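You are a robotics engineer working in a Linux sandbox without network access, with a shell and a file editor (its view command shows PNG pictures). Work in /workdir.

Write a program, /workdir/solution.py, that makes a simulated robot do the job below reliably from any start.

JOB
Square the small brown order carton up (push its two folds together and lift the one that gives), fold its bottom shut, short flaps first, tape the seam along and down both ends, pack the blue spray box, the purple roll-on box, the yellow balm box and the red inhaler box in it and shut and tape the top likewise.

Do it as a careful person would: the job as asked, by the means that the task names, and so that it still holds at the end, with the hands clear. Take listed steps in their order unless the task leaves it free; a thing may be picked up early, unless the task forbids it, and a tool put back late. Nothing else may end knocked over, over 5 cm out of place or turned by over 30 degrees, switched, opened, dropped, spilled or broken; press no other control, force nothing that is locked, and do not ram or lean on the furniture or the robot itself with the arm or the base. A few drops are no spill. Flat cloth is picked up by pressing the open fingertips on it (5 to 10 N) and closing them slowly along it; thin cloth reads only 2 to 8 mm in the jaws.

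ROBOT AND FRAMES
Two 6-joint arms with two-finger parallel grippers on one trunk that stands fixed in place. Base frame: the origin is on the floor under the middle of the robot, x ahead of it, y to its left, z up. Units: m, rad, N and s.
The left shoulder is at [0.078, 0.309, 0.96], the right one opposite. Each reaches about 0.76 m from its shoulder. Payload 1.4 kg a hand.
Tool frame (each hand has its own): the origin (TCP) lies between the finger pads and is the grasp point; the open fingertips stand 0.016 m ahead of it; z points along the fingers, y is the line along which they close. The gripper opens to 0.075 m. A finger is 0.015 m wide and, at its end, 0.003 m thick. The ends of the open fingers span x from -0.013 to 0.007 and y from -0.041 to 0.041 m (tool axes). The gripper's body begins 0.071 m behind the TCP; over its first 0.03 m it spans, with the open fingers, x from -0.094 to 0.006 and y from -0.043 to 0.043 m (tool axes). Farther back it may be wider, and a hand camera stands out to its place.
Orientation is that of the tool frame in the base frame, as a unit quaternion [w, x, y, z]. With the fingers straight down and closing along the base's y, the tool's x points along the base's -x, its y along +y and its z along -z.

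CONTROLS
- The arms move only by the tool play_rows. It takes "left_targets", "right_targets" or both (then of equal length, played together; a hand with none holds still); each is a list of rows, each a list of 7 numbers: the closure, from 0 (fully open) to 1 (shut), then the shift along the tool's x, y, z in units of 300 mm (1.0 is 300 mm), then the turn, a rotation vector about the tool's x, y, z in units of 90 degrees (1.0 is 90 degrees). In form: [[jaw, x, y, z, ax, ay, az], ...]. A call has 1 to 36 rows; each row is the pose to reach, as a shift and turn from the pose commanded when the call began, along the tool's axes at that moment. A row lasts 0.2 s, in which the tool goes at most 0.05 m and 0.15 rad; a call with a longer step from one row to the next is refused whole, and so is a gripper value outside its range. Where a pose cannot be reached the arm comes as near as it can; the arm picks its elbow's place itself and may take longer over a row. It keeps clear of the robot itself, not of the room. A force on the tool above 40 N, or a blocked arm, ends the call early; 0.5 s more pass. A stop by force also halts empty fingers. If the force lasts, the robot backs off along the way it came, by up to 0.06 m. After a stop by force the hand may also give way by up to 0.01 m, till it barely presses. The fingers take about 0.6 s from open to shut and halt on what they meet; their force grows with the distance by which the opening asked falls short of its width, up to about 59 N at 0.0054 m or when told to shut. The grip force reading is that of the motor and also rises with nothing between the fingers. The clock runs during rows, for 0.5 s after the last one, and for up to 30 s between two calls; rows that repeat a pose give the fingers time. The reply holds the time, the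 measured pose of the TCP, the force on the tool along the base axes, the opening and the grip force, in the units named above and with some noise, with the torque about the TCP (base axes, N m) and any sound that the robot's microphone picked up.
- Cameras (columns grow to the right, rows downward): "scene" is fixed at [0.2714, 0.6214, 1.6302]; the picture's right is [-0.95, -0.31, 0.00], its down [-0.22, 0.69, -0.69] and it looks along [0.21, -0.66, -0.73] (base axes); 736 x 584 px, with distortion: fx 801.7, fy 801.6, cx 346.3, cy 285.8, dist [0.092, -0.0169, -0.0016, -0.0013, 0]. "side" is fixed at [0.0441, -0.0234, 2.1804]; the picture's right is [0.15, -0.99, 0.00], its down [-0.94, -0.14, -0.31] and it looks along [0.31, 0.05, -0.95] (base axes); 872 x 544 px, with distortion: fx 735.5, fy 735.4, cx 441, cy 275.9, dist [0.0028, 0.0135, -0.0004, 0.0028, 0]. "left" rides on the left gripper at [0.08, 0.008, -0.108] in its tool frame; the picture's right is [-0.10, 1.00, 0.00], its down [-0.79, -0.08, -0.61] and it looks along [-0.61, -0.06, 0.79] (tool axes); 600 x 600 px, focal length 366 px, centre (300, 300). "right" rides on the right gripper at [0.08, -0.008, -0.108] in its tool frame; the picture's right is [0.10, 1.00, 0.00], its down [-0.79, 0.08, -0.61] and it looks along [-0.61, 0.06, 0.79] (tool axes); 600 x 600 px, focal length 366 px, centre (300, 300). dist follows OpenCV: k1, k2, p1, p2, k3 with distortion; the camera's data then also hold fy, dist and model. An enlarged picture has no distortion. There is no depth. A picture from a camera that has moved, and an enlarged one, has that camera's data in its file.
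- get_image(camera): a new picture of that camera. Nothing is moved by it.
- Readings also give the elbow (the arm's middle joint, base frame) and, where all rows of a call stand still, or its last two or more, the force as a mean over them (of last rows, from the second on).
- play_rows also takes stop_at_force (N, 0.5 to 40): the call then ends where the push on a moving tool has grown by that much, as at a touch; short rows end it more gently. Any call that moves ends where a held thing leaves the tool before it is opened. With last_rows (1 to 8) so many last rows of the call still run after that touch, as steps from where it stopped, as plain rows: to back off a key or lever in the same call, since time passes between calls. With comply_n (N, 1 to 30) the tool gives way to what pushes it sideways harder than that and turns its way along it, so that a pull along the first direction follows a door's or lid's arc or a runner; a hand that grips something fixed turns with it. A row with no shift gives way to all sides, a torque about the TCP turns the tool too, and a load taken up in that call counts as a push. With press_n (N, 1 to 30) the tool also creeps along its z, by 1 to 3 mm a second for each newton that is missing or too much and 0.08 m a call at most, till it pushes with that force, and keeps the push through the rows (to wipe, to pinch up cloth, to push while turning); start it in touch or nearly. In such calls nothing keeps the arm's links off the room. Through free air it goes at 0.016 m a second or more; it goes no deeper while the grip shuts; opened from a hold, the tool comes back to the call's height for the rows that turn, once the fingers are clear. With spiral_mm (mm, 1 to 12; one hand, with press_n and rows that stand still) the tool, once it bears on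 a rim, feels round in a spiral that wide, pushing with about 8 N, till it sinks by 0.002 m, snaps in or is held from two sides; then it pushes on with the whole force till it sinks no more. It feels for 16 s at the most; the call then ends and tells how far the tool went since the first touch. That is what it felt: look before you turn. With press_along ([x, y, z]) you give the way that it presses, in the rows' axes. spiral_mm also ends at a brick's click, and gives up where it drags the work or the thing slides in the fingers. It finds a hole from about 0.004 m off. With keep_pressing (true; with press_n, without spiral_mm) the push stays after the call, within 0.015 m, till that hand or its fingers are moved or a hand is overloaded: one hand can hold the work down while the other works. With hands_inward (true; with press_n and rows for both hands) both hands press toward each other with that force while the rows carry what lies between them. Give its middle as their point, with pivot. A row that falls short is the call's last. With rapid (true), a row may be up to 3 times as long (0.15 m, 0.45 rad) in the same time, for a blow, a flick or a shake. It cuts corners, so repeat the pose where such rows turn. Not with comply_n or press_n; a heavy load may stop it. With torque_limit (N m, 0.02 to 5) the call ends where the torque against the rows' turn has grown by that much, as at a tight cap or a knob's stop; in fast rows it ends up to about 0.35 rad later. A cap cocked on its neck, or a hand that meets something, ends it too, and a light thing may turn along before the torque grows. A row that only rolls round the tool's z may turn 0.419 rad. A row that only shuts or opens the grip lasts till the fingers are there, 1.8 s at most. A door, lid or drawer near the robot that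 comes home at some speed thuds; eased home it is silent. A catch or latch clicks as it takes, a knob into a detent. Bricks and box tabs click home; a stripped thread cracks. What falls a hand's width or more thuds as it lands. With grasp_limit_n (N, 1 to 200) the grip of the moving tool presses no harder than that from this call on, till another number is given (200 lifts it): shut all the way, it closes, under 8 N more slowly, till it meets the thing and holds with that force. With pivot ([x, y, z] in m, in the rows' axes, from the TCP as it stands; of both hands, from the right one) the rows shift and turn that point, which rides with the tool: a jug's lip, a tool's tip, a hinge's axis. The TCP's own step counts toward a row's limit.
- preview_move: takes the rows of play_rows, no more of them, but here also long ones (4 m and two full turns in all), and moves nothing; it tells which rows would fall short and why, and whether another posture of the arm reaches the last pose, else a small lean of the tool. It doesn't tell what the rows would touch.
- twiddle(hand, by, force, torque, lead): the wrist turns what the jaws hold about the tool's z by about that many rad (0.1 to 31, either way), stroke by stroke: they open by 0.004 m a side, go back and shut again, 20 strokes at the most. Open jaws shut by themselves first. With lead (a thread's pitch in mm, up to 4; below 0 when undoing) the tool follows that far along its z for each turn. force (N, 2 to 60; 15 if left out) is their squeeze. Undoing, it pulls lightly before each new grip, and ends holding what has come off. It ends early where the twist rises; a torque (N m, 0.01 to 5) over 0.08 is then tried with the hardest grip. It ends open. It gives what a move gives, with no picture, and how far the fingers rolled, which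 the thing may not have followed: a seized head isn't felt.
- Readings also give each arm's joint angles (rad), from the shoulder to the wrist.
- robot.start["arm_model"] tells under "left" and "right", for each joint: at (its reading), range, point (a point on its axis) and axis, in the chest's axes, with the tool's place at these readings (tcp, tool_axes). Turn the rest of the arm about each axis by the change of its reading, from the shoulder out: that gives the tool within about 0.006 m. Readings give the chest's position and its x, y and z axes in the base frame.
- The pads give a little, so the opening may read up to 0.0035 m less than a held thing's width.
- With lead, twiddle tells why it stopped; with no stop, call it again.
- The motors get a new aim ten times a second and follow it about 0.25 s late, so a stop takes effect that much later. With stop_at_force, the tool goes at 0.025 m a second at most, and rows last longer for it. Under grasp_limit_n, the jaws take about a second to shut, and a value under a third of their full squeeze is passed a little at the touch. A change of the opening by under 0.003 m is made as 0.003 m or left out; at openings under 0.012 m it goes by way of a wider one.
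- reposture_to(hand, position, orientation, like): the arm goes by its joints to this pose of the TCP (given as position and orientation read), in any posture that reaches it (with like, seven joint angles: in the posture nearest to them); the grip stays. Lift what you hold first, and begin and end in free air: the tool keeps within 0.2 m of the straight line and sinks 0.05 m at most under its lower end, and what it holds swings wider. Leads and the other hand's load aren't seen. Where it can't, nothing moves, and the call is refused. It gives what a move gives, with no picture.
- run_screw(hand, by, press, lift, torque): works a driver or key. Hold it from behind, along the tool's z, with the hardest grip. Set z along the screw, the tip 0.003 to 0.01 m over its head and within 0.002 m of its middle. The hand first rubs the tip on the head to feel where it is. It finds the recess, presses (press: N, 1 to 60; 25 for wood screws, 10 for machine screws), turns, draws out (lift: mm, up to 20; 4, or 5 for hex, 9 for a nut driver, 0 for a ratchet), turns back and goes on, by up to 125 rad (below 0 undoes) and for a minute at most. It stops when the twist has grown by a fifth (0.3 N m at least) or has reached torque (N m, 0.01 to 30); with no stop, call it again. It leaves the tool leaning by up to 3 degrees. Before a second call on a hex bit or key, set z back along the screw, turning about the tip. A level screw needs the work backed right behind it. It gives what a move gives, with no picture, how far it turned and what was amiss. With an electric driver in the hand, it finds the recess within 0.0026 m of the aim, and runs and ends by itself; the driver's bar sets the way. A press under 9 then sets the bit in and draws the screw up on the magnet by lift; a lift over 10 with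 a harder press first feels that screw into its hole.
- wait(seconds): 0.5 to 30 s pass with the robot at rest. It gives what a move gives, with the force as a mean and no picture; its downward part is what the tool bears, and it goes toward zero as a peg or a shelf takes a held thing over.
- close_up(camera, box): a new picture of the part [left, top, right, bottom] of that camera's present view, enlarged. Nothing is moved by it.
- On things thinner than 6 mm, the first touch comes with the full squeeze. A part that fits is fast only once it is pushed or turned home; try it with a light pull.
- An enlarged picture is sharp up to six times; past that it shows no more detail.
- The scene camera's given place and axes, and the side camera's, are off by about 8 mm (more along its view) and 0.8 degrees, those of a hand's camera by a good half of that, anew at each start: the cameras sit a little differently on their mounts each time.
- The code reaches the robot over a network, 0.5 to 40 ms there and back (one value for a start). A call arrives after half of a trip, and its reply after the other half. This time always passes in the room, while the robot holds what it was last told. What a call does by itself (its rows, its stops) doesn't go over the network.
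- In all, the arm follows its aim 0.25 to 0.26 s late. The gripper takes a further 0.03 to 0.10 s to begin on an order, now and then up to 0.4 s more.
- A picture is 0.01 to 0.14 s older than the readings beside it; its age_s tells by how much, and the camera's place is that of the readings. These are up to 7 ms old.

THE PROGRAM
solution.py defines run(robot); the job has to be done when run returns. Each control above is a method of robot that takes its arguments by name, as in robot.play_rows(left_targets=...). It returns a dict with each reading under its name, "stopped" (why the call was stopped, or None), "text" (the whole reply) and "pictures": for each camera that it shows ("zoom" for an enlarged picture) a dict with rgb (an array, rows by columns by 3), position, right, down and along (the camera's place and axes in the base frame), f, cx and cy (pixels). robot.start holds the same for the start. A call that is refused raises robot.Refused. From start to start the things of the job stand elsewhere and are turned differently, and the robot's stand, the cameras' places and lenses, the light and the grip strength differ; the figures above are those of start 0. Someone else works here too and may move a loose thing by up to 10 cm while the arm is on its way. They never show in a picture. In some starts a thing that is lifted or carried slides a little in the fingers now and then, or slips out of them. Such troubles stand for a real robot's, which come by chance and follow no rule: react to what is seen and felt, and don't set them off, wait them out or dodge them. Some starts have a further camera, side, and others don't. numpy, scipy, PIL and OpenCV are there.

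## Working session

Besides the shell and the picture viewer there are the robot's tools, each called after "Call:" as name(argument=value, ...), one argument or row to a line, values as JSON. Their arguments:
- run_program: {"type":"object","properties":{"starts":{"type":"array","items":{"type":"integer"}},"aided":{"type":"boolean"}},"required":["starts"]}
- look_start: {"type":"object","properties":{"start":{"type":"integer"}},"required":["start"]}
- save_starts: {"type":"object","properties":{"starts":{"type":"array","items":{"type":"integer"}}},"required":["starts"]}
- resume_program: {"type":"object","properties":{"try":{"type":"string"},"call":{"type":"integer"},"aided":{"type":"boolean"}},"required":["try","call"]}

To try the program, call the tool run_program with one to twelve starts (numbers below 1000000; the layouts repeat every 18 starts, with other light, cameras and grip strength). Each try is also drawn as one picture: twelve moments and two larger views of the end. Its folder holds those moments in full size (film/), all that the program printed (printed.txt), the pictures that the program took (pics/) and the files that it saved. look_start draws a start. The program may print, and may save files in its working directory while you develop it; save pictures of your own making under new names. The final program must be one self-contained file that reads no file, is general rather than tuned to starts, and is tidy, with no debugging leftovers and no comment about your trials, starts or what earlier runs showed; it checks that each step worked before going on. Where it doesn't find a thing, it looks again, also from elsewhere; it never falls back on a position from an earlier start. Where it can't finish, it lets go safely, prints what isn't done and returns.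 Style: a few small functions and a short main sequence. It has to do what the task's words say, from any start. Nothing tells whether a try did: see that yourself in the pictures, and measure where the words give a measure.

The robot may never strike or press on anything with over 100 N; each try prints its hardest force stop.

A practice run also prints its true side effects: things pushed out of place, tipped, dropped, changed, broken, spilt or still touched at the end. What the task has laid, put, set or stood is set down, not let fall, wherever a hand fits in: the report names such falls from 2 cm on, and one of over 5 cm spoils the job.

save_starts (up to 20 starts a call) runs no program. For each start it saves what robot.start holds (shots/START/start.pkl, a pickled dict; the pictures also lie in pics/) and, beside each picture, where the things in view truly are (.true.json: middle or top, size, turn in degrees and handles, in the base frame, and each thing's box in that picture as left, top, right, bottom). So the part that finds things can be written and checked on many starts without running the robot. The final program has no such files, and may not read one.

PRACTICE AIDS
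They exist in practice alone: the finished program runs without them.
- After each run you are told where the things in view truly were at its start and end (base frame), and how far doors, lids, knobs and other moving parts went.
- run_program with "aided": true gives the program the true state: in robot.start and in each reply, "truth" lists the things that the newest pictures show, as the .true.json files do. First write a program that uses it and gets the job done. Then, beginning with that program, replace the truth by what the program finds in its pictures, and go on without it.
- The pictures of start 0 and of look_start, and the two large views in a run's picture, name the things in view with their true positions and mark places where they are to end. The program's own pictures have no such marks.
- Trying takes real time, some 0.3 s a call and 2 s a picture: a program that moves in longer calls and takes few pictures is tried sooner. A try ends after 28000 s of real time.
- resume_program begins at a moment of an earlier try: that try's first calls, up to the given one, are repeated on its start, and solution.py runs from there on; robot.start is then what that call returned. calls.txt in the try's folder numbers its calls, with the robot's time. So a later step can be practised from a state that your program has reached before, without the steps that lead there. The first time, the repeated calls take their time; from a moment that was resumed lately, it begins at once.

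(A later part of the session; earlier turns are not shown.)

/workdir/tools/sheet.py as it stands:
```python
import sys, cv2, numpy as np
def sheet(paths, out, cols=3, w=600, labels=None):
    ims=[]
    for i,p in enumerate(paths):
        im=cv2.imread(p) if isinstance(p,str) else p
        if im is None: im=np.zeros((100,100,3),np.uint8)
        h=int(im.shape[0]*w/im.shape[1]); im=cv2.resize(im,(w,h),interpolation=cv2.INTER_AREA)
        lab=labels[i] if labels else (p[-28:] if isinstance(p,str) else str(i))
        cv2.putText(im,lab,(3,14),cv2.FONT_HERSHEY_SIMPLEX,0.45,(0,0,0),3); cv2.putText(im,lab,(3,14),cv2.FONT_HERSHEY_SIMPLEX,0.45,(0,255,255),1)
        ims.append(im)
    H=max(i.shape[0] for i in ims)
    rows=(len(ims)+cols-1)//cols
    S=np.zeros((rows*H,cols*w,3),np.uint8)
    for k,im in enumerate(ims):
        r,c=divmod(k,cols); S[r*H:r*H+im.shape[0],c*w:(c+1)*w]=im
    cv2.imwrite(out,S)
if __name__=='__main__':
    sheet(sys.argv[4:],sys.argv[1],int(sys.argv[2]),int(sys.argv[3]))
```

```bash
cd /workdir; grep -n -E "roll_|gauge|lay_tape_|NOTE" runs/117_start4/printed.txt | head -16 | cut -c1-230; ls runs/117_start4/my_* | head -12; python3 tools/sheet.py v/a.png 4 380 $(ls runs/117_start4/my_0* | head -12)
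```

```text
5:  511 gauge [ 2. -0. -4.] [ 0.4 -1.6 -1.2]  roller true[-148.    8.   22.] own[-154.    1.   21.] g84
6:513 roll_2278 l[7 1 -2] r[1 1 -0] c[1 3 -0] 90 bbf90 fbf90 lbf90 lw88 rbf90 rw88 roller true[-119  10 -62] own[-126  1 -61] g85 F[0 -0.1 1.1] 
7:518 roll_2278 l[8 2 -2] r[5 3 -4] c[4 4 -0] 90 bbf90 fbf90 lbf90 lw88 rbf90 rw88 roller true[-111  9 -63] own[-111  3 -64] g84 F[6.6 -2 -1.8] 
8:521 roll_2278 l[12 2 -2] r[10 0 -2] c[6 4 -0] 89 bbf90 fbf90 lbf90 lw88 rbf90 rw88 roller true[-105  11 -25] own[-106  0 -26] g85 F[6.4 -0.3 1.7] 
9:523 roll_2278 l[12 2 -1] r[5 -2 0] c[6 4 -0] 89 bbf90 fbf90 lbf90 lw88 rbf90 rw88 roller true[-105  7 -15] own[-110  -2 -14] g85 F[1.7 0.5 1.5] 
10:525 roll_2278 l[12 2 -1] r[1 -1 -4] c[6 4 -0] 89 bbf90 fbf90 lbf90 lw88 rbf90 rw88 roller true[-106  10  -7] own[-110  -1  -6] g84 F[1.6 0 -0.2] 
11:527 roll_2278 l[12 2 -1] r[-13  5 -10] c[6 4 -0] 89 bbf90 fbf90 lbf90 lw88 rbf90 rw88 roller true[-105  18 -12] own[-108  5 -10] g82 F[3.1 -0.8 -1.6] 
12:531 roll_2278 l[22 2 -2] r[-10 14 -36] c[14 4 -0] 89 bbf90 fbf90 ftf-3 lbf90 lw88 rbf90 rw88 roller true[-98 26 -36] own[-98 14 -36] g83 F[5.6 -1.2 -5.1] 
13:535 roll_2278 l[33 3 -3] r[-21  4 -39] c[24 4 -0] 89 bbf89 fbf90 lbf90 lw88 rbf90 rw88 roller true[-88 22 -38] own[-71  4 -39] g76 F[8 -3.7 -4.8] 
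14:539 roll_2278 l[55 1 -6] r[-26 -3 -17] c[43 2 -0] 89 bbf86 fbf90 lbf90 lw88 rbf90 rw88 roller true[-66 18 -15] own[-44 -3 -17] g72 F[8.8 -5.5 -7.6] 
15:543 lay_tape_2318 l[57 0 -3] r[-23 -2 -14] c[45 2 1] 89 bbf86 fbf90 lbf90 lw88 rbf90 rw88 roller true[-64 16 -13] own[-41 -2 -14] g73 F[9.3 -0.2 -4.7] 
16:545 lay_tape_2319 l[16 -9 0] r[84 36 -47] c[176 -20 -17] 88 bbf62 fbf64 lbf88 lw90 rbf88 rw90 roller true[71 43 -52] own[66 36 -47] g97 F[1.7 -0.3 -0.6] 
19:   NOTE 552 ['heard: snap']
20:553 roll_2278 l[23 -6 -72] r[83 58 -78] c[219  8 -23] 67 bbf51 fbf51 lbf87 rbf87 rw90 roller true[110 61 -86] own[108 58 -78] g79 F[0.5 -2.4 -4.1] 
21:557 roll_2278 l[24 -6 -73] r[8 37 -95] c[225 0 -20] 69 bbf51 fbf51 lbf87 rbf87 rw90 roller true[67 46 -99] own[68 37 -95] g54 F[1.4 0.7 1.3] 
22:561 roll_2278 l[24 -6 -74] r[-8 31 -87] c[250 -16 -25] 68 bbf55 fbf50 lbf88 lw90 rbf87 rw90 roller true[79 47 -91] own[80 31 -87] g45 F[1.4 0.2 0.5] 
runs/117_start4/my_0513_roll_2278.jpg
runs/117_start4/my_0518_roll_2278.jpg
runs/117_start4/my_0521_roll_2278.jpg
runs/117_start4/my_0523_roll_2278.jpg
runs/117_start4/my_0525_roll_2278.jpg
runs/117_start4/my_0527_roll_2278.jpg
runs/117_start4/my_0531_roll_2278.jpg
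runs/117_start4/my_0535_roll_2278.jpg
runs/117_start4/my_0539_roll_2278.jpg
runs/117_start4/my_0543_lay_tape_2318.jpg
runs/117_start4/my_0545_lay_tape_2319.jpg
runs/117_start4/my_0548_hold_far_fla_2297.jpg
```

View /workdir/v/a.png

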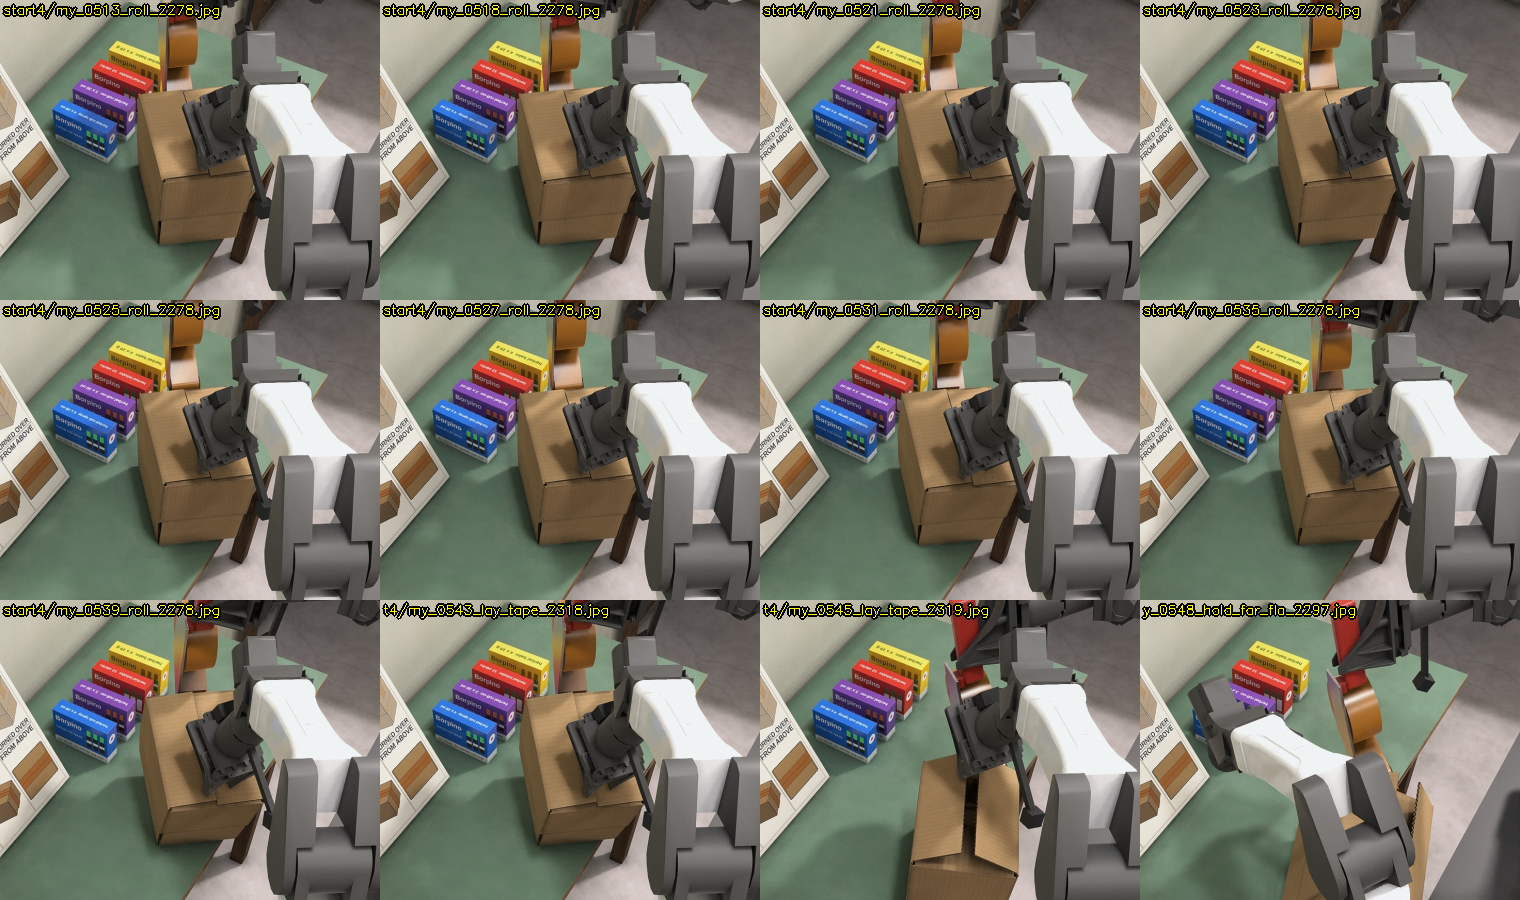

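```bash
cd /workdir; sed -n 40,437p src/p2_arm.py
```

```text
    return gap_to_balls(*(balls + np.outer(np.arange(balls.shape[-2]) < 16, [0, 0, 0, 0.015]) for balls in arms))


def tip_at(point, R, offset=TIP):
    """The tool pose that puts the fingertips, or another point of the tool, at point."""
    return pose(point - R @ offset, R)


def backed(T, distance):
    return T @ pose(-distance * Z)


def meeting_point(inward):
    """The point of the shut fingertips that meets a surface, given the way into it in the tool's axes."""
    return np.array([-0.001, 0, 0.016]) + [0.007, 0.003, 0] * np.clip(5 * inward, -1, 1)


def takes_hold(inward):
    """Whether the fingers' ends meet that surface; their edges and backs would slide on it."""
    roots = np.array([[x, y, -0.05] for x in (0.006, -0.094) for y in (-0.024, 0.024)]) - meeting_point(inward)
    return (roots @ inward).max() < -0.018 and 0.9 * inward[0] + 0.45 * abs(inward[1]) - inward[2] < -0.15


def hinge(axis, angle, offset):
    T = np.zeros(np.shape(angle) + (4, 4))
    i, j = (axis + 1) % 3, (axis + 2) % 3
    T[..., axis, axis] = T[..., 3, 3] = 1
    T[..., i, i] = T[..., j, j] = np.cos(angle)
    T[..., j, i], T[..., i, j] = np.sin(angle), -np.sin(angle)
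    T[..., :3, 3] = offset
    return T


class Arm:
    """An arm's geometry, calibration and present orders. Joints and poses are the true ones."""

    def __init__(self, bot, name):
        self.bot, self.name = bot, name
        self.side = 1 if name == 'right' else -1
        self.shoulder = np.array([0.06, -0.3 * self.side, 0.96])
        self.opening, self.cargo, self.offsets = OPEN, np.zeros((0, 4)), np.zeros(6)
        self.weight, self.held = (np.zeros(3), TIP), None
        self.restart()
        self.lens = inverse(self.command) @ View(bot.readings['pictures'][name]).stated
        self.calibrate(np.zeros(18))

    def calibrate(self, errors):
        """Errors of the six joints, of the arm's foot and of the camera's mount."""
        self.aim, self.offsets = self.aim + errors[:6] - self.offsets, errors[:6]
        self.foot, self.mount = self.fixtures(errors)

    def fixtures(self, errors):
        return nudged(pose(self.shoulder), errors[6:12]) @ pose(-self.shoulder), nudged(self.lens, errors[12:])

    @property
    def stated(self):
        w, x, y, z = self.reading('orientation')
        return pose(self.reading('position'), Rotation.from_quat([x, y, z, w]).as_matrix())

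    def restart(self):
        """Takes the place where the arm is as the one it was told."""
        self.lead, self.trim, self.push = np.zeros(6), np.zeros(6), (np.zeros(3), TIP)
        self.command, self.aim = self.stated, self.joints

    def confirm(self):
        """Tells the robot outright to be where it is, since rows only say how to go on from the last one."""
        position, orientation, like = (self.reading(what).tolist() for what in ('position', 'orientation', 'joint angles'))
        self.command = self.stated
        with contextlib.suppress(self.bot.robot.Refused):
            self.bot.readings = self.bot.robot.reposture_to(hand=self.name, position=position, orientation=orientation, like=like)

    def reading(self, what):
        return np.array(self.bot.readings[self.name + '_' + what])

    @property
    def encoders(self):
        return np.delete(self.reading('joint angles'), 2) - BACKLASH * self.lead / FRICTION

    @property
    def joints(self):
        return self.encoders + self.offsets

    @property
    def place(self):
        return self.tool(self.joints)

    @property
    def other(self):
        return self.bot.left if self.side > 0 else self.bot.right

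    @property
    def busy(self):
        return self.push[0].any() or self.weight[0].any()

    @property
    def goal(self):
        return self.tool(self.aim)

    def links(self, q):
        q = np.moveaxis(np.asarray(q), -1, 0)
        upper = hinge(2, self.side * q[0], self.shoulder) @ hinge(1, q[1], 0.02 * X)
        fore = upper @ hinge(1, q[2] - np.pi / 2, UPPER_ARM * Z)
        wrist = fore @ hinge(1, q[3], FOREARM)
        flange = wrist @ hinge(2, self.side * (np.pi / 2 - q[4]), WRIST * X)
        return upper, fore, wrist, flange, flange @ hinge(0, self.side * q[5], 0) @ FLANGE_TO_TOOL

    def tool(self, q):
        return self.foot @ self.links(q)[-1]

    def solve(self, T):
        """The joints for one pose or many, and how far they are from their limits."""
        F = inverse(self.foot) @ np.asarray(T) @ inverse(FLANGE_TO_TOOL)
        x, y, z = np.moveaxis(F[..., :3, 3] - self.shoulder, -1, 0)
        azimuth = np.arctan2(y, x)
        M = hinge(2, -azimuth, 0) @ F
        pitch, roll = np.arctan2(-M[..., 2, 0], M[..., 0, 0]), np.arctan2(-M[..., 1, 2], M[..., 1, 1])
        out, up = np.hypot(x, y) - 0.02 - WRIST * np.cos(pitch), z + WRIST * np.sin(pitch)
        a, b, span = UPPER_ARM, np.linalg.norm(FOREARM), np.hypot(out, up)
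        bend = np.arccos(np.clip((span ** 2 - a * a - b * b) / (2 * a * b), -1, 1))
        lift = np.arctan2(out, up) - np.arctan2(b * np.sin(bend), a + b * np.cos(bend))
        elbow = bend + np.arctan2(FOREARM[2], FOREARM[0])
        q = np.stack([self.side * azimuth, lift, elbow, wrap(pitch - lift - elbow + np.pi / 2, 2 * np.pi),
                      np.pi / 2 - self.side * np.arcsin(np.clip(M[..., 1, 0], -1, 1)), self.side * roll], -1)
        room = np.minimum(q - self.offsets - JOINT_LOW, JOINT_HIGH - q + self.offsets).min(-1)
        return q, np.minimum(room, (a + b - span - 0.003) * 10)

    def jacobian(self, q):
        T = self.tool(q + np.r_[np.zeros((1, 6)), 1e-5 * np.eye(6)])
        spin = T[1:, :3, :3] @ T[0, :3, :3].T
        return np.c_[T[1:, :3, 3] - T[0, :3, 3], spin[:, [2, 0, 1], [1, 2, 0]]].T / 1e-5

    def balls(self, q, opening=None):
        hand = np.r_[hand_balls(self.opening if opening is None else opening), self.cargo]
        parts = [np.concatenate([local[:, :3] @ F[..., :3, :3].swapaxes(-1, -2) + F[..., None, :3, 3],
                                 np.broadcast_to(local[:, 3:], F.shape[:-2] + (len(local), 1))], -1)
                 for local, F in zip(LINK_BALLS + (hand,), self.foot @ np.array(self.links(q)))]
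        return np.concatenate(parts, -2)

    def clearance(self, q, ignore=(), opening=None, alone=False, touch=None):
        """The gap to the nearest thing not named in ignore; the fingers' ends may meet the shape touch."""
        balls = self.balls(q, opening)
        shapes = [shape for name, shape in self.bot.obstacles.items() if name not in ignore]
        gap = gap_to_shape(balls, joined(shapes + [TRUNK]))
        upper_arm = np.stack([balls[..., 0, :] + k * (balls[..., 1, :] - balls[..., 0, :]) for k in range(-2, 3)], -2)
        gap = np.minimum(gap, gap_to_balls(balls[..., 16:, :], upper_arm) - 0.025)
        if touch is not None:
            gap = np.minimum(gap, gap_to_shape(balls[..., balls.reshape(-1, *balls.shape[-2:])[0, :, 3] > 0.009, :], touch))
        return gap if alone else np.minimum(gap, gap_between_arms(balls, self.other.balls(self.other.joints)))

    def rate(self, options, alone=True, **how):
        """For each series of poses its least gap, or a tenth of its joints' room; 0.02 is plenty."""
        q, room = self.solve(options)
        scores = np.minimum(room.min(1) / 10, 0.02)
        good = np.flatnonzero(scores > 0)
        for part in np.array_split(good, len(good) // 100 + 1) if len(good) else ():
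            scores[part] = np.minimum(scores[part], self.clearance(q[part], alone=alone, **how).min(1))
        return scores

    def choose(self, options, costs=0, **how):
        """The series of poses that has enough room and costs least."""
        options = np.array(options)
        scores = self.rate(options, **how)
        best = (np.minimum(scores, 0.012) - costs - (scores < 0)).argmax()
        check(scores[best] >= 0, 'the %s arm has no room for its work' % self.name)
        return options[best]

    def raised(self, T, height, about=np.zeros(3)):
        """T lifted, and leaned outward about a point of the tool as far as the wrist needs it."""
        T = shifted(T, height * Z)
        axis = np.cross(T[:3, 3] - self.shoulder, Z)
        options = np.array([turned(T, axis, angle, at(T, about)) for angle in range(0, 45, 2)])
        return options[np.minimum(self.solve(options)[1], 0.06).argmax()]

    def order(self, q):
        """The pose to command for the joints q, with friction and loads allowed for."""
        self.lead = np.clip(self.lead + 4 * (q - self.aim), -FRICTION, FRICTION)
        self.aim, R, J = q, self.tool(q)[:3, :3], self.jacobian(q)
        wrench = sum(np.r_[force, np.cross(R @ point, force)] for force, point in (self.weight, self.push))
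        strain = self.trim + J.T @ wrench / STIFFNESS
        # an order that lies too far beyond the hand for its force would count as a blocked arm
        strain /= max(1, (np.linalg.norm(J[:3] @ strain) - 0.0033 * np.linalg.norm(wrench[:3])) / 0.052)
        told = q - self.offsets + self.lead * (1 + BACKLASH / FRICTION) - DROOP + strain
        told[2] = max(told[2], 0.32)
        return self.links(np.clip(told, JOINT_LOW + 0.005, JOINT_HIGH - 0.005))[-1]

    def correct(self, ignore=()):
        """Adds what the arm is short of its goal to its orders, except along the ways that it pushes."""
        J = self.jacobian(self.aim)
        miss = J @ (self.aim - self.joints)
        swing = np.cross(miss[3:], self.goal[:3, :3] @ self.push[1])
        for direction in ignore:
            miss[:3] -= ((miss[:3] + swing) @ direction) * direction
        short = np.linalg.solve(J, miss)
        short[np.abs(short) < 0.002] = 0
        back = short * self.lead < 0
        self.trim += np.where(back, 0.4, 0.8) * short
        self.trim *= min(1, 0.05 / max(np.linalg.norm(J[:3] @ self.trim), 1e-9))
        self.lead = np.where(back, np.sign(short) * FRICTION * 0.8, self.lead)
        return np.linalg.norm(miss[:3] + swing)

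    def move(self, *poses, **how):
        self.bot.move({self: poses}, **how)

    def move_by(self, shift, **how):
        self.move(shifted(self.goal, shift), **how)

    def settle(self, **how):
        self.bot.settle(self, **how)

    def press(self, force, *poses, point=TIP, **how):
        """Builds up a push on point of the tool, while it goes through the poses."""
        self.bot.move({self: poses}, pushes={self: (force, point)}, **how)

    def bear(self, grip, balls, middle, weight):
        """Takes on a load; grip is the tool's pose in the frame in which its balls and middle are given."""
        self.grip, self.cargo = grip, np.c_[at(inverse(grip), balls[:, :3]), balls[:, 3]]
        self.weight = (weight * Z, at(inverse(grip), middle))

    def set_jaws(self, opening, **how):
        self.opening = opening
        self.bot.send({self: [self.command]}, **how)

    def travel(self, T, opening=None, ignore=()):
        """Goes to T by a way round all known things."""
        goal, room = self.solve(T)
        check(room > -0.01, 'the %s arm cannot reach a pose' % self.name)
        if not self.other.busy and gap_between_arms(self.balls(goal, opening), self.other.balls(self.other.joints)) < -0.003:
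            rest(self.other)
        self.opening = self.opening if opening is None else opening
        self.trim, self.push = np.zeros(6), (np.zeros(3), TIP)
        orders = []
        for q in route(lambda q: self.clearance(q, ignore), self.aim, goal):
            count = int(np.abs(q - self.aim).max() / 0.1) + 1
            orders += [self.order(step) for step in np.linspace(self.aim, q, count + 1)[1:]]
        self.bot.send({self: orders})


def route(clearance, start, goal, margin=0.025):
    """Waypoints in joint space from start to goal, by way of up to two random postures."""
    ends = np.array([start, goal])
    tight = clearance(ends) - 0.003

    def free(a, b):
        q = np.linspace(a, b, int(np.abs(b - a).max() / 0.04) + 2)
        needed = (tight + 0.06 * np.abs(q[:, None] - ends).max(-1)).min(-1)
        return (clearance(q) > np.minimum(needed, margin)).all()

    def length(*path):
        return np.linalg.norm(np.diff([start, *path, goal], axis=0) * [2, 2, 2, 1, 1, 0.5], axis=1).sum()

    if free(start, goal):
        return [goal]
    random = np.random.default_rng(0)
    for spread in (0.15, 0.25, 0.35, 0.5, 0.5, 0.7):
        vias = start + random.uniform(-0.2, 1.2, (80, 1)).clip(0, 1) * (goal - start)
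        vias = np.clip(vias + random.normal(0, spread, vias.shape), JOINT_LOW + 0.15, JOINT_HIGH - 0.15)
        vias = sorted(vias[(clearance(vias) > margin) & (vias[:, 2] > 0.5)], key=length)
        firsts, lasts = [], []
        for q in vias:
            ways = free(start, q), free(q, goal)
            if all(ways):
                return [q, goal]
            firsts += [q] * int(ways[0])
            lasts += [q] * int(ways[1])
        for a, b in sorted(itertools.product(firsts, lasts), key=lambda pair: length(*pair))[:60]:
            if free(a, b):
                return [a, b, goal]
    raise Trouble('there is no free way for an arm')


class Bot:
    """Both arms, the cameras and what is known of the things around."""

    def __init__(self, robot):
        self.robot, self.readings = robot, robot.start
        self.arms = self.left, self.right = Arm(self, 'left'), Arm(self, 'right')
        self.obstacles, self.places = {}, {}
        self.errors, self.root = np.zeros(len(ERROR_SPREAD)), np.diag(ERROR_SPREAD)
        self.fixed = {name: View(picture, name) for name, picture in robot.start['pictures'].items()
                      if name in CAMERAS[2:]}
        self.tints, self.flat = {}, {}
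        self.fold, self.flaps, self.lying, self.upright = 2, np.zeros(4), True, False
        self.seams, self.packed = 0, []

    def send(self, orders, **options):
        """Plays commanded poses, given as equally long lists by arm."""
        paths = {arm: [arm.command] for arm in orders}
        for poses in zip(*orders.values()):
            count = int(max(steps_between(paths[arm][-1], T, 0.048, 8.3) for arm, T in zip(orders, poses))) + 1
            for arm, T in zip(orders, poses):
                paths[arm] += line(paths[arm][-1], T, count)
        for first in range(1, len(next(iter(paths.values()))), 36):
            rows = {}
            for arm, path in paths.items():
                local = inverse(arm.command) @ np.array(path[first:first + 36])
                rows[arm.name + '_targets'] = [
                    [1 - arm.opening / OPEN] + (T[:3, 3] / 0.3).tolist()
                    + (rotation_vector(T) / (np.pi / 2)).tolist() for T in local]
            reply = self.robot.play_rows(**rows, **options)
            for arm, path in paths.items():
                arm.command = path[first:first + 36][-1]
            self.take(reply, len(path) - 1)

    def take(self, reply, rows=1):
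        """Notes a reply. A single row that fell short does no harm; any other early end is trouble."""
        self.readings = reply
        short = [arm for arm in self.arms if arm.name + ' hand out of reach' in reply['text']]
        if reply['stopped'] or (short and rows > 1):
            for arm in self.arms:
                arm.restart()
                arm.confirm()
            raise Trouble('a move ended early: %s' % (reply['stopped'] or 'out of reach'))
        for arm in short:
            arm.confirm()

    def wait(self, seconds):
        self.take(self.robot.wait(seconds=seconds))

    def move(self, paths, step=0.025, angle=6, pushes=None, opening=None):
        """Moves hands together in straight lines through their poses; pushes grow on the way."""
        legs = max(1, *map(len, paths.values()))
        stops = {arm: ([arm.goal, *poses] + [(arm.goal, *poses)[-1]] * legs)[:legs + 1]
                 for arm, poses in paths.items()}
        counts = [int(max(steps_between(T[k], T[k + 1], step, angle) for T in stops.values())) + (3 if pushes else 1)
                  for k in range(legs)]
        plans = {arm: arm.solve(sum((line(T[k], T[k + 1], counts[k]) for k in range(legs)), []))
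                 for arm, T in stops.items()}
        for arm, (_, room) in plans.items():
            check(room.min() > -0.04, 'the %s arm cannot follow a path' % arm.name)
        orders = {arm: [] for arm in plans}
        for arm, (joints, _) in plans.items():
            force, point = (pushes or {}).get(arm, arm.push)
            arm.opening = arm.opening if opening is None else opening
            for q, present in zip(joints, np.linspace(arm.push[0], force, len(joints) + 1)[1:]):
                arm.push = (present, point)
                orders[arm].append(arm.order(q))
        self.send(orders)

    def settle(self, *arms, ignore=(), rounds=3, tolerance=0.0015):
        for _ in range(rounds):
            before = [(arm.lead, arm.trim.copy()) for arm in arms]
            if max([arm.correct(ignore) for arm in arms]) < tolerance:
                for arm, (lead, trim) in zip(arms, before):
                    arm.lead, arm.trim = lead, trim
                return
            self.send({arm: [arm.order(arm.aim)] for arm in arms})

    def eye(self, view, errors):
        """Where the camera of a view was, given the errors of arms and cameras."""
        k = CAMERAS.index(view.camera)
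        if view.camera in self.fixed:
            whole = self.fixed[view.camera].stated
            return nudged(whole, errors[24 + 6 * k:][:6]) @ inverse(whole) @ view.stated
        arm, own = self.arms[k], errors[18 * k:][:18]
        foot, mount = arm.fixtures(own)
        return foot @ arm.links(view.encoders + own[:6])[-1] @ mount

    def learn(self, shift, covariance):
        """Improves the calibration; both are given in units of its present doubt."""
        self.errors = self.errors + self.root @ shift
        self.root = self.root @ np.linalg.cholesky(covariance)
        for k, arm in enumerate(self.arms):
            arm.calibrate(self.errors[18 * k:][:18])
        for view in self.fixed.values():
            view.place = self.eye(view, self.errors)

    def view(self, picture, camera):
        view, k = View(picture, camera, self.tints.get(camera, 1)), CAMERAS.index(camera)
        view.encoders = self.arms[k].encoders if k < 2 else None
        view.place = self.eye(view, self.errors)
        view.rates = np.column_stack([difference(view.place, self.eye(view, self.errors + step)) / 1e-5
                                      for step in 1e-5 * np.eye(len(self.errors))])
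        shake = view.rates[:, 18 * k:][:, :6] * JOINT_NOISE if k < 2 else np.zeros((6, 6))
        view.noise = np.linalg.cholesky(shake @ shake.T + 0.0004 ** 2 * np.eye(6))
        balls = np.concatenate([arm.balls(arm.joints)[:-len(arm.cargo) or None] for arm in self.arms])
        view.blockers = np.c_[at(inverse(view.place), balls[:, :3]), balls[:, 3]]
        return view

    def look(self, arm):
        return self.view(self.robot.get_image(camera=arm.name)['pictures'][arm.name], arm.name)

    def look_fixed(self, target=None, radius=0.2):
        """Views of the fixed cameras, enlarged around target if there is one."""
        views = []
        for name, whole in self.fixed.items():
            if target is None:
                picture = self.robot.get_image(camera=name)['pictures'][name]
            else:
                size = np.array(whole.rgb.shape[1::-1])
                reach = radius * whole.focus[0] / np.linalg.norm(whole.place[:3, 3] - target)
                half = size / 2 * np.clip(2 * reach / size[1], 1 / 6, 0.99)
                middle = np.clip(whole.project(target), half, size - half)
                box = np.r_[middle - half, middle + half].astype(int).tolist()
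                picture = self.robot.close_up(camera=name, box=box)['pictures']['zoom']
            views.append(self.view(picture, name))
        return views
```

```bash
cd /workdir; cat src/p9_main.py
```

```text
# ---------------------------------------------------------------------------- trouble

def withdraw(arm):
    """Takes a hand back, or up if it holds something, till it is clear of everything."""
    path = [arm.goal]
    for _ in range(8):
        path.append(arm.raised(path[-1], 0.025) if arm.held else arm.raised(backed(path[-1], 0.025), 0.005))
    q, room = arm.solve(path)
    gaps = np.where(np.minimum.accumulate(room) > -0.03, np.minimum(arm.clearance(q), 0.015), -1)
    if gaps[2] > -1 and arm.clearance(q[0]) < 0.03:
        arm.move(*path[1:gaps[2:].argmax() + 3], step=0.012)


def free_hands(bot):
    """Lets go of the carton, sets down what is carried and brings both hands to rest."""
    if not bot.lying:    # its flaps may spring up
        bot.obstacles['carton'] = block_on_table(bot.places['carton'], (LONG + 0.02, WIDE + 0.02, stand_height(bot) + LEGS))
    for arm in bot.right, bot.left:
        arm.press(0 * Z)
        if not arm.held or arm.reading('opening') < 0.015:
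            let_go(arm, min(arm.reading('opening') + 0.015, OPEN))
        withdraw(arm)
    for arm in sorted(bot.arms, key=lambda arm: bool(arm.held)):
        if arm.held == 'gun':
            lay_gun_down(bot, bot.places['gun'])
        elif arm.held:
            set_box_down(bot, arm, bot.places[arm.held], 0.048)
        rest(arm)


def take_stock(bot):
    """Looks at all things anew."""
    find_carton(bot)
    track_gun(bot)
    if bot.upright and not bot.lying:
        bot.packed += seen_inside(bot, [colour for colour in unpacked(bot) if colour not in bot.obstacles])
    for colour in unpacked(bot):
        track_box(bot, colour)


def attempt(bot, step, tries=5):
    """Whether a step could be done; after any trouble it is begun again from what is seen then."""
    for count in range(tries):
        try:
            if count:
                free_hands(bot)
            if count and 'unknown' not in bot.obstacles:
                take_stock(bot)
            step(bot)
            return True
        except Exception as trouble:
            print('Trouble:', trouble)
    return False


# ---------------------------------------------------------------------------- the job

STEPS = [('get its bearings', calibrate), ('find the things', survey), ('slide the carton aside', shift_carton_aside),
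         ('stand the boxes aside', store_boxes), ('square the carton', square_carton), ('stand it up', stand_up),
         ('shut and tape its bottom', shut_and_tape), ('turn it over', turn_over), ('pack the boxes', pack_boxes),
         ('shut and tape its top', shut_and_tape), ('put the tape gun back', return_gun)]


def run(robot):
    bot = Bot(robot)
    undone = [name for name, _ in itertools.dropwhile(lambda step: attempt(bot, step[1]), STEPS)]
    attempt(bot, free_hands, 2)
    if undone and 'home' in bot.places:
        attempt(bot, return_gun, 2)
    print('The robot did not: ' + '; '.join(undone) if undone else 'The carton is packed and taped shut.')
```

```bash
cd /workdir; grep -l "roll_[0-9]" runs/*/printed.txt runs/*/log.txt 2>/dev/null; for f in $(grep -l "roller true" runs/08[6-9]*/printed.txt runs/09*/printed.txt| tail -2); do echo $f; grep "roller true" $f | cut -c1-200 | head -24; done; grep -h gauge runs/11[56]*/log.txt | cut -c1-130
```

```text
runs/117_start4/printed.txt
runs/097_start0/printed.txt
  508 gauge [-1. -0. -2.] [-0.4  0.1 -0.8]  roller true[-151.   -1.   14.] own[-150.    6.   16.] g84
  602 gauge [0. 0. 1.] [ 0.5 -0.7 -0.9]  roller true[-151.   -8.   14.] own[-151.   -3.   15.] g84
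  693 gauge [-0. -0.  2.] [ 0.1 -0.1 -1. ]  roller true[-150.  -10.   13.] own[-149.   -3.   14.] g84
runs/097_start3/printed.txt
  631 gauge [-19.  -1.  -1.] [-0.1 -1.3 -1.1]  roller true[-421.   47. -245.] own[-151.    1.    0.] g11
  1067 gauge [-17.  -1.  -4.] [ 0.  -1.4 -0.3]  roller true[-149.   -2.    2.] own[-148.   -3.    2.] g84
  530 gauge [ 2. -0.  1.] [ 0.2 -1.1 -1.2]  roller true[-152.   -4.   14.] own[-150.   -2.   15.] g84
  548 gauge [ 0.  0. -1.] [ 0.7 -1.3 -0.7] 
  969 gauge [-0. -0. -2.] [ 0.8 -1.3 -1. ]  roller true[-145.    4.   16.] own[-151.    1.   15.] g84
  1061 gauge [ 1. -0. -1.] [ 0.5 -1.3 -0.5]  roller true[-143.   -1.   19.] own[-148.   -3.   18.] g84
  505 gauge [ 3. -1.  1.] [ 0.1 -1.6 -0.4]  roller true[-142.   -2.   21.] own[-148.   -5.   19.] g84
  923 gauge [ 2. -2. -2.] [-0.2 -1.   0.1]  roller true[-144.    6.   19.] own[-149.    2.   18.] g85
  1018 gauge [ 2. -1. -1.] [ 0.1 -1.1 -0.1]  roller true[-142.    1.   18.] own[-147.   -3.   17.] g85
  1115 gauge [-0. -1. -1.] [-0.1 -1.5 -0.2]  roller true[-144.    1.   17.] own[-149.   -3.   16.] g84
  491 gauge [ 2. -0. -0.] [ 0.2 -0.4 -0.1]  roller true[-149.   11.   18.] own[-149.   10.   19.] g85
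  638 gauge [ 1. -0. -0.] [ 0.6 -0.7 -0.2]  roller true[-148.    3.   18.] own[-147.    1.   18.] g85
  1130 gauge [-1.  0. -3.] [ 1.1 -0.8 -0.2]  roller true[-149.    2.   17.] own[-147.    2.   16.] g85
  1218 gauge [-1.  0. -2.] [ 1.2 -3.6 -0.4]  roller true[-149.   -7.   17.] own[-147.   -7.   16.] g85
  631 gauge [ 1.  0. -2.] [ 0.1 -2.3 -0.2]  roller true[-143.   14.   21.] own[-153.    8.   19.] g84
  738 gauge [ 1.  1. -1.] [ 0.5 -1.9 -0.7]  roller true[-135.   -1.   21.] own[-146.   -9.   20.] g84
  847 gauge [ 3.  1. -2.] [ 1.3 -1.9 -0.2]  roller true[-140.   -7.   22.] own[-147.  -12.   22.] g84
  538 gauge [ 4. -0. -1.] [ 0.7 -2.2 -1.6]  roller true[-149.    1.   22.] own[-154.   -2.   21.] g84
  669 gauge [ 1. -1. -4.] [ 0.6 -1.5 -0.4]  roller true[-143.    0.   21.] own[-150.   -2.   20.] g85
  547 gauge [-2. -0.  0.] [ 0.3 -0.7 -0.8]  roller true[-153.   -2.   10.] own[-152.    1.   12.] g85
  1026 gauge [ 3. -1.  1.] [-0.6 -1.6 -2. ]  roller true[-152.   -4.   19.] own[-152.   -0.   18.] g84
  620 gauge [ 3. -1.  1.] [ 0.4 -1.8  0. ]  roller true[-576.  131. -245.] own[-146.   -2.   24.] g11
  1079 gauge [ 6. -1. -1.] [ 0.4 -2.2 -0.1]  roller true[-144.    2.   21.] own[-149.   -3.   21.] g85
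  611 gauge [-0. -0. -0.] [-0.7 -0.6  0.2]  roller true[-140.   11.   18.] own[-149.    5.   17.] g85
  1152 gauge [ 0. -0. -3.] [ 1.8 -1.2  0.4]  roller true[-133.   -3.   19.] own[-143.   -1.   18.] g85
  509 gauge [ 3. -0. -3.] [ 0.5 -2.2 -0.9]  roller true[-144.    3.   23.] own[-151.   -2.   22.] g85
  639 gauge [ 2.  0. -5.] [ 0.6 -1.9  0. ]  roller true[-150.    0.   19.] own[-147.   -1.   19.] g85
  1091 gauge [ 1. -0. -5.] [ 0.4 -1.4  0.3]  roller true[-150.    1.   20.] own[-149.    2.   19.] g85
  608 gauge [ 2. -0.  1.] [-0.3 -0.1 -1. ]  roller true[-145.   -1.   18.] own[-148.   -2.   19.] g84
  1049 gauge [ 3. -0. -0.] [ 0.2 -0.8 -1. ]  roller true[-145.    2.   18.] own[-149.   -0.   17.] g84
```

```bash
cd /workdir; grep "roller true" runs/086*/printed.txt | cut -c1-220 | head -30; sed -n 30,62p runs/115_start16/log.txt | cut -c1-200; grep -n "def gauge" -A22 src/p5_boxes.py
```

```text
  575 gauge [ 1. -0. -1.] [ 0.8 -0.3 -0.8]  roller true[-147.   -2.   21.] own[-148.    5.   21.] g84
  424 carton [  0.423  -0.176 131.392] fold 89 [90. 89. -0. 94.] err [-1.  3.  0.]  90 bbf90 lbf90 lw89 rbf90 rw89 q 0.97 [87, 145, 128]
== state c447 call 447 t=659
  451 gun at [ 0.497 -0.569 11.047] err [-2.  2.  1.]
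  469 gun at [ 0.379 -0.572 24.066] err [-2.  2.  1.]
  473 gun at [ 0.378 -0.571 23.565] err [-3.  3.  1.]
  487 carton [  0.428  -0.169 131.826] fold 89 [89. 89. 89. 94.] err [-1.  3. -0.]  90 bbf90 fbf89 ftf-3 lbf90 lw89 rbf90 rw89 q 0.88 [103, 139, 114]
  491 gauge [ 2. -0. -0.] [ 0.2 -0.4 -0.1]  roller true[-149.   11.   18.] own[-149.   10.   19.] g85
== state c536 call 536 t=787
   NOTE 537 ['heard: snap']
  547 gun at [ 0.378 -0.576 24.225] err [-3.  2.  1.]
  565 tape 12 [33 31 31 31 31 31 31 21 18  0  0]
!! call 565 shut_and_tape:2369 check_tape:2775 check_tape:2360
Trouble: the tape does not lie all along the seam and down both ends
  584 found carton [  0.419  -0.17  130.444]  fold 89 [86. 87. 86. 90.] T [0.362, -0.222, 0.869] yaw -50.0 tilt 90 fbf90
  586 gun at [ 0.378 -0.576 24.014] err [-3.  2.  1.]
  605 carton [  0.42   -0.168 130.359] fold 89 [88. 87. 88. 90.] err [-2.  4.  0.]  90 bbf90 fbf90 lbf90 lw89 rbf90 rw89 q 0.96 [99, 148, 124]
== state c615 call 615 t=912
  619 gun at [ 0.378 -0.576 24.012] err [-3.  2.  1.]
  634 carton [  0.421  -0.17  130.229] fold 89 [89. 87. 91. 90.] err [-1.  3.  0.]  90 bbf90 fbf90 lbf90 lw89 rbf90 rw89 q 0.89 [124, 145, 90]
  638 gauge [ 1. -0. -0.] [ 0.6 -0.7 -0.2]  roller true[-148.    3.   18.] own[-147.    1.   18.] g85
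== state c678 call 678 t=1010
   NOTE 679 ['heard: snap']
  689 gun at [ 0.38  -0.579 24.261] err [-3.  3.  1.]
  695 tape 4 [31 31 31 32 30 31 30 21 20 33 31]
== 7 shut and tape its bottom: call 695 t=1038 real 387 cpu 52
  699 carton [  0.419  -0.172 130.345] fold 89 [89. 90. 88. 90.] err [-2.  3.  0.]  90 bbf90 fbf90 lbf90 lw89 rbf90 rw89 q 0.88 [125, 116, 68, 181]
  706 carton [  0.419  -0.171 130.404] fold 89 [87. 90. 89. 90.] False  90 bbf90 fbf90 lbf90 lw89 rbf90 rw89 q 0.89 [134, 89, 60, 153]
  726 lying: fold 91.0 (true 89.1) err [-1.  1.  0.] at [  0.402  -0.169 -86.98 ]
  731 lying: fold 91.0 (true 89.1) err [-2.  1.  0.] at [  0.401  -0.17  -86.794]
  744 carton [  0.399  -0.131 131.352] fold 91 [-1. -0.  0. -0.] err [-1.  3.  0.]  90 bbf90 fbf90 lbf90 lw89 rw89 q 0.89 [84, 85, 144]
== 8 turn it over: call 744 t=1108 real 51 cpu 9
  769 carry_box right yellow [  0.429  -0.379 -12.475]  22s
  786 carton [  0.399  -0.131 131.387] fold 91 [-1.  0.  0. -0.] err [-1.  3.  0.]  90 bbf90 fbf90 lbf90 lw89 rw89 q 0.83 [144, 177, 70]
317:def gauge(arm, shape, colours, *arms):
318-    """Looks how a thing, whose shape is given in its own frame, sits in the fingers; gives the true grip."""
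319-    bot, T = arm.bot, arm.place
320-
321-    def placed(x):
322-        return T @ nudged(np.eye(4), x) @ inverse(arm.grip)
323-
324-    views = [bot.look(other) for other in (arm, *arms)] + bot.look_fixed(at(T, arm.weight[1]), 0.22)
325-    fit = Fit(bot, lambda x: moved(shape, placed(x)), np.zeros(6), [0.008, 0.002, 0.005, 0.02, 0.1, 0.02], views, colours, 0.015,
326-              others_than(bot))
327-    check(fit.support > 40, 'what the %s hand holds is not clearly seen' % arm.name)
328-    return inverse(placed(fit.x)) @ T
329-
330-
331-def let_go(arm, opening):
332-    arm.weight, arm.cargo, arm.held = (0 * Z, TIP), arm.cargo[:0], None
333-    arm.move()
334-    arm.set_jaws(opening)
335-
336-
337-def set_box_down(bot, arm, goal, opening):
338-    colour, T = arm.held, on_table(goal) @ arm.grip
339-    arm.travel(arm.raised(T, 0.1))
```

```bash
cd /workdir; sed -n 1,150p src/p7_close.py; grep -n "snap" runs/116_start*/log.txt | cut -c1-100; grep -n "== state c" runs/116_start{0,2}/log.txt | cut -c1-100
```

```text
# ---------------------------------------------------------------------------- the standing carton
# Its frame has x along the seam, toward the left hand, and y toward the right shoulder.

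FAR, LEFT_END, NEAR, RIGHT_END = range(4)
TOP = (LONG_WALL + CARD) / 2
LEGS = LONG_WALL / 2 + FLAP
CREASE = 0.2    # the torque that bends a flap


def stand_height(bot):
    return TOP if bot.upright else LEGS


def standing_pose(bot, spot=None):
    return on_table(bot.places['carton'] if spot is None else spot, stand_height(bot))


def standing_carton(bot, x):
    """The shape for a spot, the angle between the walls, those of the upper flaps, and maybe how it and its legs lean."""
    K, (lean, far, near) = standing_pose(bot, x[:3]), x[8:] if len(x) > 8 and not bot.upright else (0, 0, 0)
    return carton_shape(turned(K, K[:3, 0], lean, at(K, TOP * Z)), x[3], x[4:8], np.array([far, 0, near, 0]) + 90 * bot.upright)


def put_standing_carton(bot, spot=None, flaps=None):
    bot.places['carton'], bot.lying = bot.places['carton'] if spot is None else spot, False
    bot.flaps = bot.flaps if flaps is None else np.array(flaps, float)
    bot.obstacles['carton'] = standing_carton(bot, np.r_[bot.places['carton'], bot.fold, bot.flaps])


def fit_carton(bot, spot, flaps, views, reach, loose):
    spread = np.r_[reach, reach, 400 * reach, 4, [loose] * 4, 1.5, 2, 2]
    return Fit(bot, lambda x: standing_carton(bot, x), np.r_[spot, bot.fold, flaps, 0, 0, 0], spread, views, CARD_AND_TAPE,
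               reach, others_than(bot, 'carton', *bot.packed))


def accept_carton(bot, fit):
    if fit.quality > 0.55 and fit.support > 80 and (fit.doubt[:3] < [0.002, 0.002, 1]).all():
        bot.fold = fit.x[3]
        put_standing_carton(bot, fit.x[:3], fit.x[4:8])
        fit.teach()
        return True


def standing_fits(bot, views):
    """Fits of the standing carton, begun with the ways in which folded flaps spring back."""
    spot, size = bot.places['carton'], (LONG, WIDE, stand_height(bot) + TOP + 0.03)
    found = locate(views, CARD_AND_TAPE, size, Map(spot[:2], (0.25, 0.25)), np.arange(38, 218, 6))[1]
    for start in [found] + [spot] * (not bot.lying):
        for flaps in ((0, 0, 0, 0), (0, 45, 0, 45), (45, 87, 0, 87), (55, 87, 55, 87), (90, 90, 90, 90)):
            yield fit_carton(bot, start, flaps, views, 0.03, 15)


def find_carton(bot):
    """Looks for the carton afresh: it may have been moved, have sprung open or lie on its side."""
    for slopes in ((35, 60), (50, 85), (25, 50)):
        views = carton_views(bot, slopes)
        fits = [(fit, accept_lying_carton) for fit in lying_fits(bot, views)] if not bot.packed else []
        fits += [(fit, accept_carton) for fit in standing_fits(bot, views)] if bot.fold > 70 else []
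        fit, accept = max(fits, key=lambda found: found[0].support * found[0].quality)
        if accept(bot, fit):
            return
    raise Trouble('the carton is not clearly seen')


def track_carton(bot, *arms, loose=10):
    """Looks at the standing carton; loose tells how far its flaps may be from where they should."""
    views = [bot.look(arm) for arm in arms] + bot.look_fixed(at(standing_pose(bot), 0.03 * Z), 0.25)
    check(accept_carton(bot, fit_carton(bot, bot.places['carton'], bot.flaps, views, 0.015, loose)), 'the carton is not as it should be')


def approach(bot, stations):
    """Brings hands to poses in the carton's frame, with given openings, and looks at it from there."""
    for _ in range(3):
        start = bot.places['carton']
        for arm, (T, opening) in sorted(stations.items(), key=lambda station: -station[0].side):
            arm.travel(standing_pose(bot) @ T, opening)
        track_carton(bot, *stations)
        if near_spot(bot.places['carton'], start, 0.012, 5):
            return standing_pose(bot)
    raise Trouble('the carton keeps moving')


def flap_frame(bot, k, angle):
    """At the middle of an upper flap's hinge: x along it, y toward its free edge, z outward."""
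    return carton_shape(np.eye(4), bot.fold, [angle] * 4)[0][3 * k + 1] @ pose(-FLAP / 2 * Y)


def pinch(bot, k, x, r, pitch, angle=0):
    """A hand's hold on a long flap that is folded by angle."""
    unfolded = flap_frame(bot, k, 0)
    return flap_frame(bot, k, angle) @ inverse(unfolded) @ pose(unfolded[:3, 3] * [0, 1, 1] + [x, 0, r], facing(180, pitch))


def holds_card(arm):
    return 0.001 < arm.reading('opening') < 0.008


def work_spot(bot, aside=0):
    """The one place where both hands can do all their work on the carton, or one to the left of it."""
    return free_spot_near(bot, [0.415 - 0.4 * aside, aside - 0.17, 131], 0.1, 0.017, (LONG + 0.01, WIDE + 0.01), (0.27, 0.05))


def flap_hold(bot, K, carried, tilts):
    """The best way to pinch the far flap of the carton at K and to take it through the poses carried.

    The tool may begin tilted about the hinge's direction; the carton then follows that tilt first.
    """
    choices = list(itertools.product((0.01, 0.04, -0.02), (52, 65, 40, 30), tilts))
    options = []
    for x, pitch, tilt in choices:
        hold = pinch(bot, FAR, x, FLAP - min(0.071 * way(pitch)[1] - 0.018, 0.038), pitch, bot.flaps[FAR])
        inside = turned(K @ hold, K[:3, 0], tilt, at(K @ hold, 0 * Z))
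        tilted = turned(K, K[:3, 0], tilt, at(K, [0, WIDE / 2 + CARD, -stand_height(bot)]))
        options.append([backed(inside, 0.075), inside] + [T @ hold for T in [tilted] + carried] + [backed(carried[-1] @ hold, 0.075)])
    costs = [0.05 * abs(x - 0.01) + 5e-5 * abs(pitch - 52) + 2e-4 * tilt for x, pitch, tilt in choices]
    return bot.left.choose(options, costs, ignore=('carton',), opening=0.04)


def carry_by_flap(bot, path):
    left, (outside, inside, tilted, *carried, away) = bot.left, path
    left.travel(outside, 0.04, ignore=('carton',))
    left.settle()
    left.move(inside, step=0.01)
    left.move(tilted, step=0.012, opening=0)
    left.set_jaws(0, grasp_limit_n=40)
    check(holds_card(left), 'the flap was not gripped')
    left.move(*carried[:-1], step=0.012, angle=4)
    left.settle(rounds=1)
    left.move(carried[-1], step=0.003)
    held = holds_card(left)
    left.set_jaws(0.04)
    left.move(away, step=0.012)
    check(held, 'the carton slipped out of the fingers')


def stand_up(bot):
    """Stands the lying carton on its far end: at first on its top flaps, later on its taped bottom."""
    if not bot.lying:
        return
    goal = pack_spot(bot) if bot.upright else work_spot(bot)

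    def plan():
        start = bot.places['carton'] + [0, 0, 180]
        spots = np.linspace(start, np.r_[goal[:2], start[2] + wrap(goal[2] - start[2])], 3)
        rolled = [on_table(spot, stand_height(bot) * way(roll)[1] + (WIDE / 2 + CARD) * way(roll)[0] + lift) @ pose(0, turn(X, roll - 90))
                  for spot, roll, lift in zip(spots[[0, 0, 1, 2, 2, 2]], (0, 40, 70, 90, 90, 90), (0, 0.035, 0.03, 0.03, 0.012, 0))]
        return flap_hold(bot, rolled[0], rolled[1:], (4, 8, 12, 18, 26))

    start = bot.places['carton']
runs/116_start0/log.txt:41:   NOTE 593 ['heard: snap']
runs/116_start0/log.txt:79:   NOTE 1072 ['heard: snap']
runs/116_start13/log.txt:43:   NOTE 663 ['heard: snap']
runs/116_start13/log.txt:79:   NOTE 1121 ['heard: snap']
runs/116_start2/log.txt:44:   NOTE 656 ['heard: snap']
runs/116_start2/log.txt:86:   NOTE 1203 ['heard: snap']
runs/116_start4/log.txt:36:   NOTE 537 ['heard: snap']
runs/116_start5/log.txt:48:   NOTE 678 ['heard: snap']
runs/116_start5/log.txt:83:   NOTE 1136 ['heard: snap']
runs/116_start6/log.txt:42:   NOTE 649 ['heard: snap']
runs/116_start6/log.txt:75:   NOTE 1098 ['heard: snap']
runs/116_start0/log.txt:34:== state c502 call 502 t=769
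runs/116_start0/log.txt:40:== state c592 call 592 t=900
runs/116_start0/log.txt:53:== state c715 call 715 t=1080
runs/116_start0/log.txt:56:== state c767 call 767 t=1147
runs/116_start0/log.txt:59:== state c821 call 821 t=1214
runs/116_start0/log.txt:62:== state c874 call 874 t=1278
runs/116_start0/log.txt:74:== state c1005 call 1005 t=1450
runs/116_start0/log.txt:78:== state c1071 call 1071 t=1552
runs/116_start2/log.txt:37:== state c565 call 565 t=844
runs/116_start2/log.txt:43:== state c655 call 655 t=969
runs/116_start2/log.txt:58:== state c804 call 804 t=1171
runs/116_start2/log.txt:61:== state c859 call 859 t=1238
runs/116_start2/log.txt:64:== state c924 call 924 t=1324
runs/116_start2/log.txt:67:== state c977 call 977 t=1390
runs/116_start2/log.txt:81:== state c1130 call 1130 t=1615
runs/116_start2/log.txt:85:== state c1202 call 1202 t=1719
```

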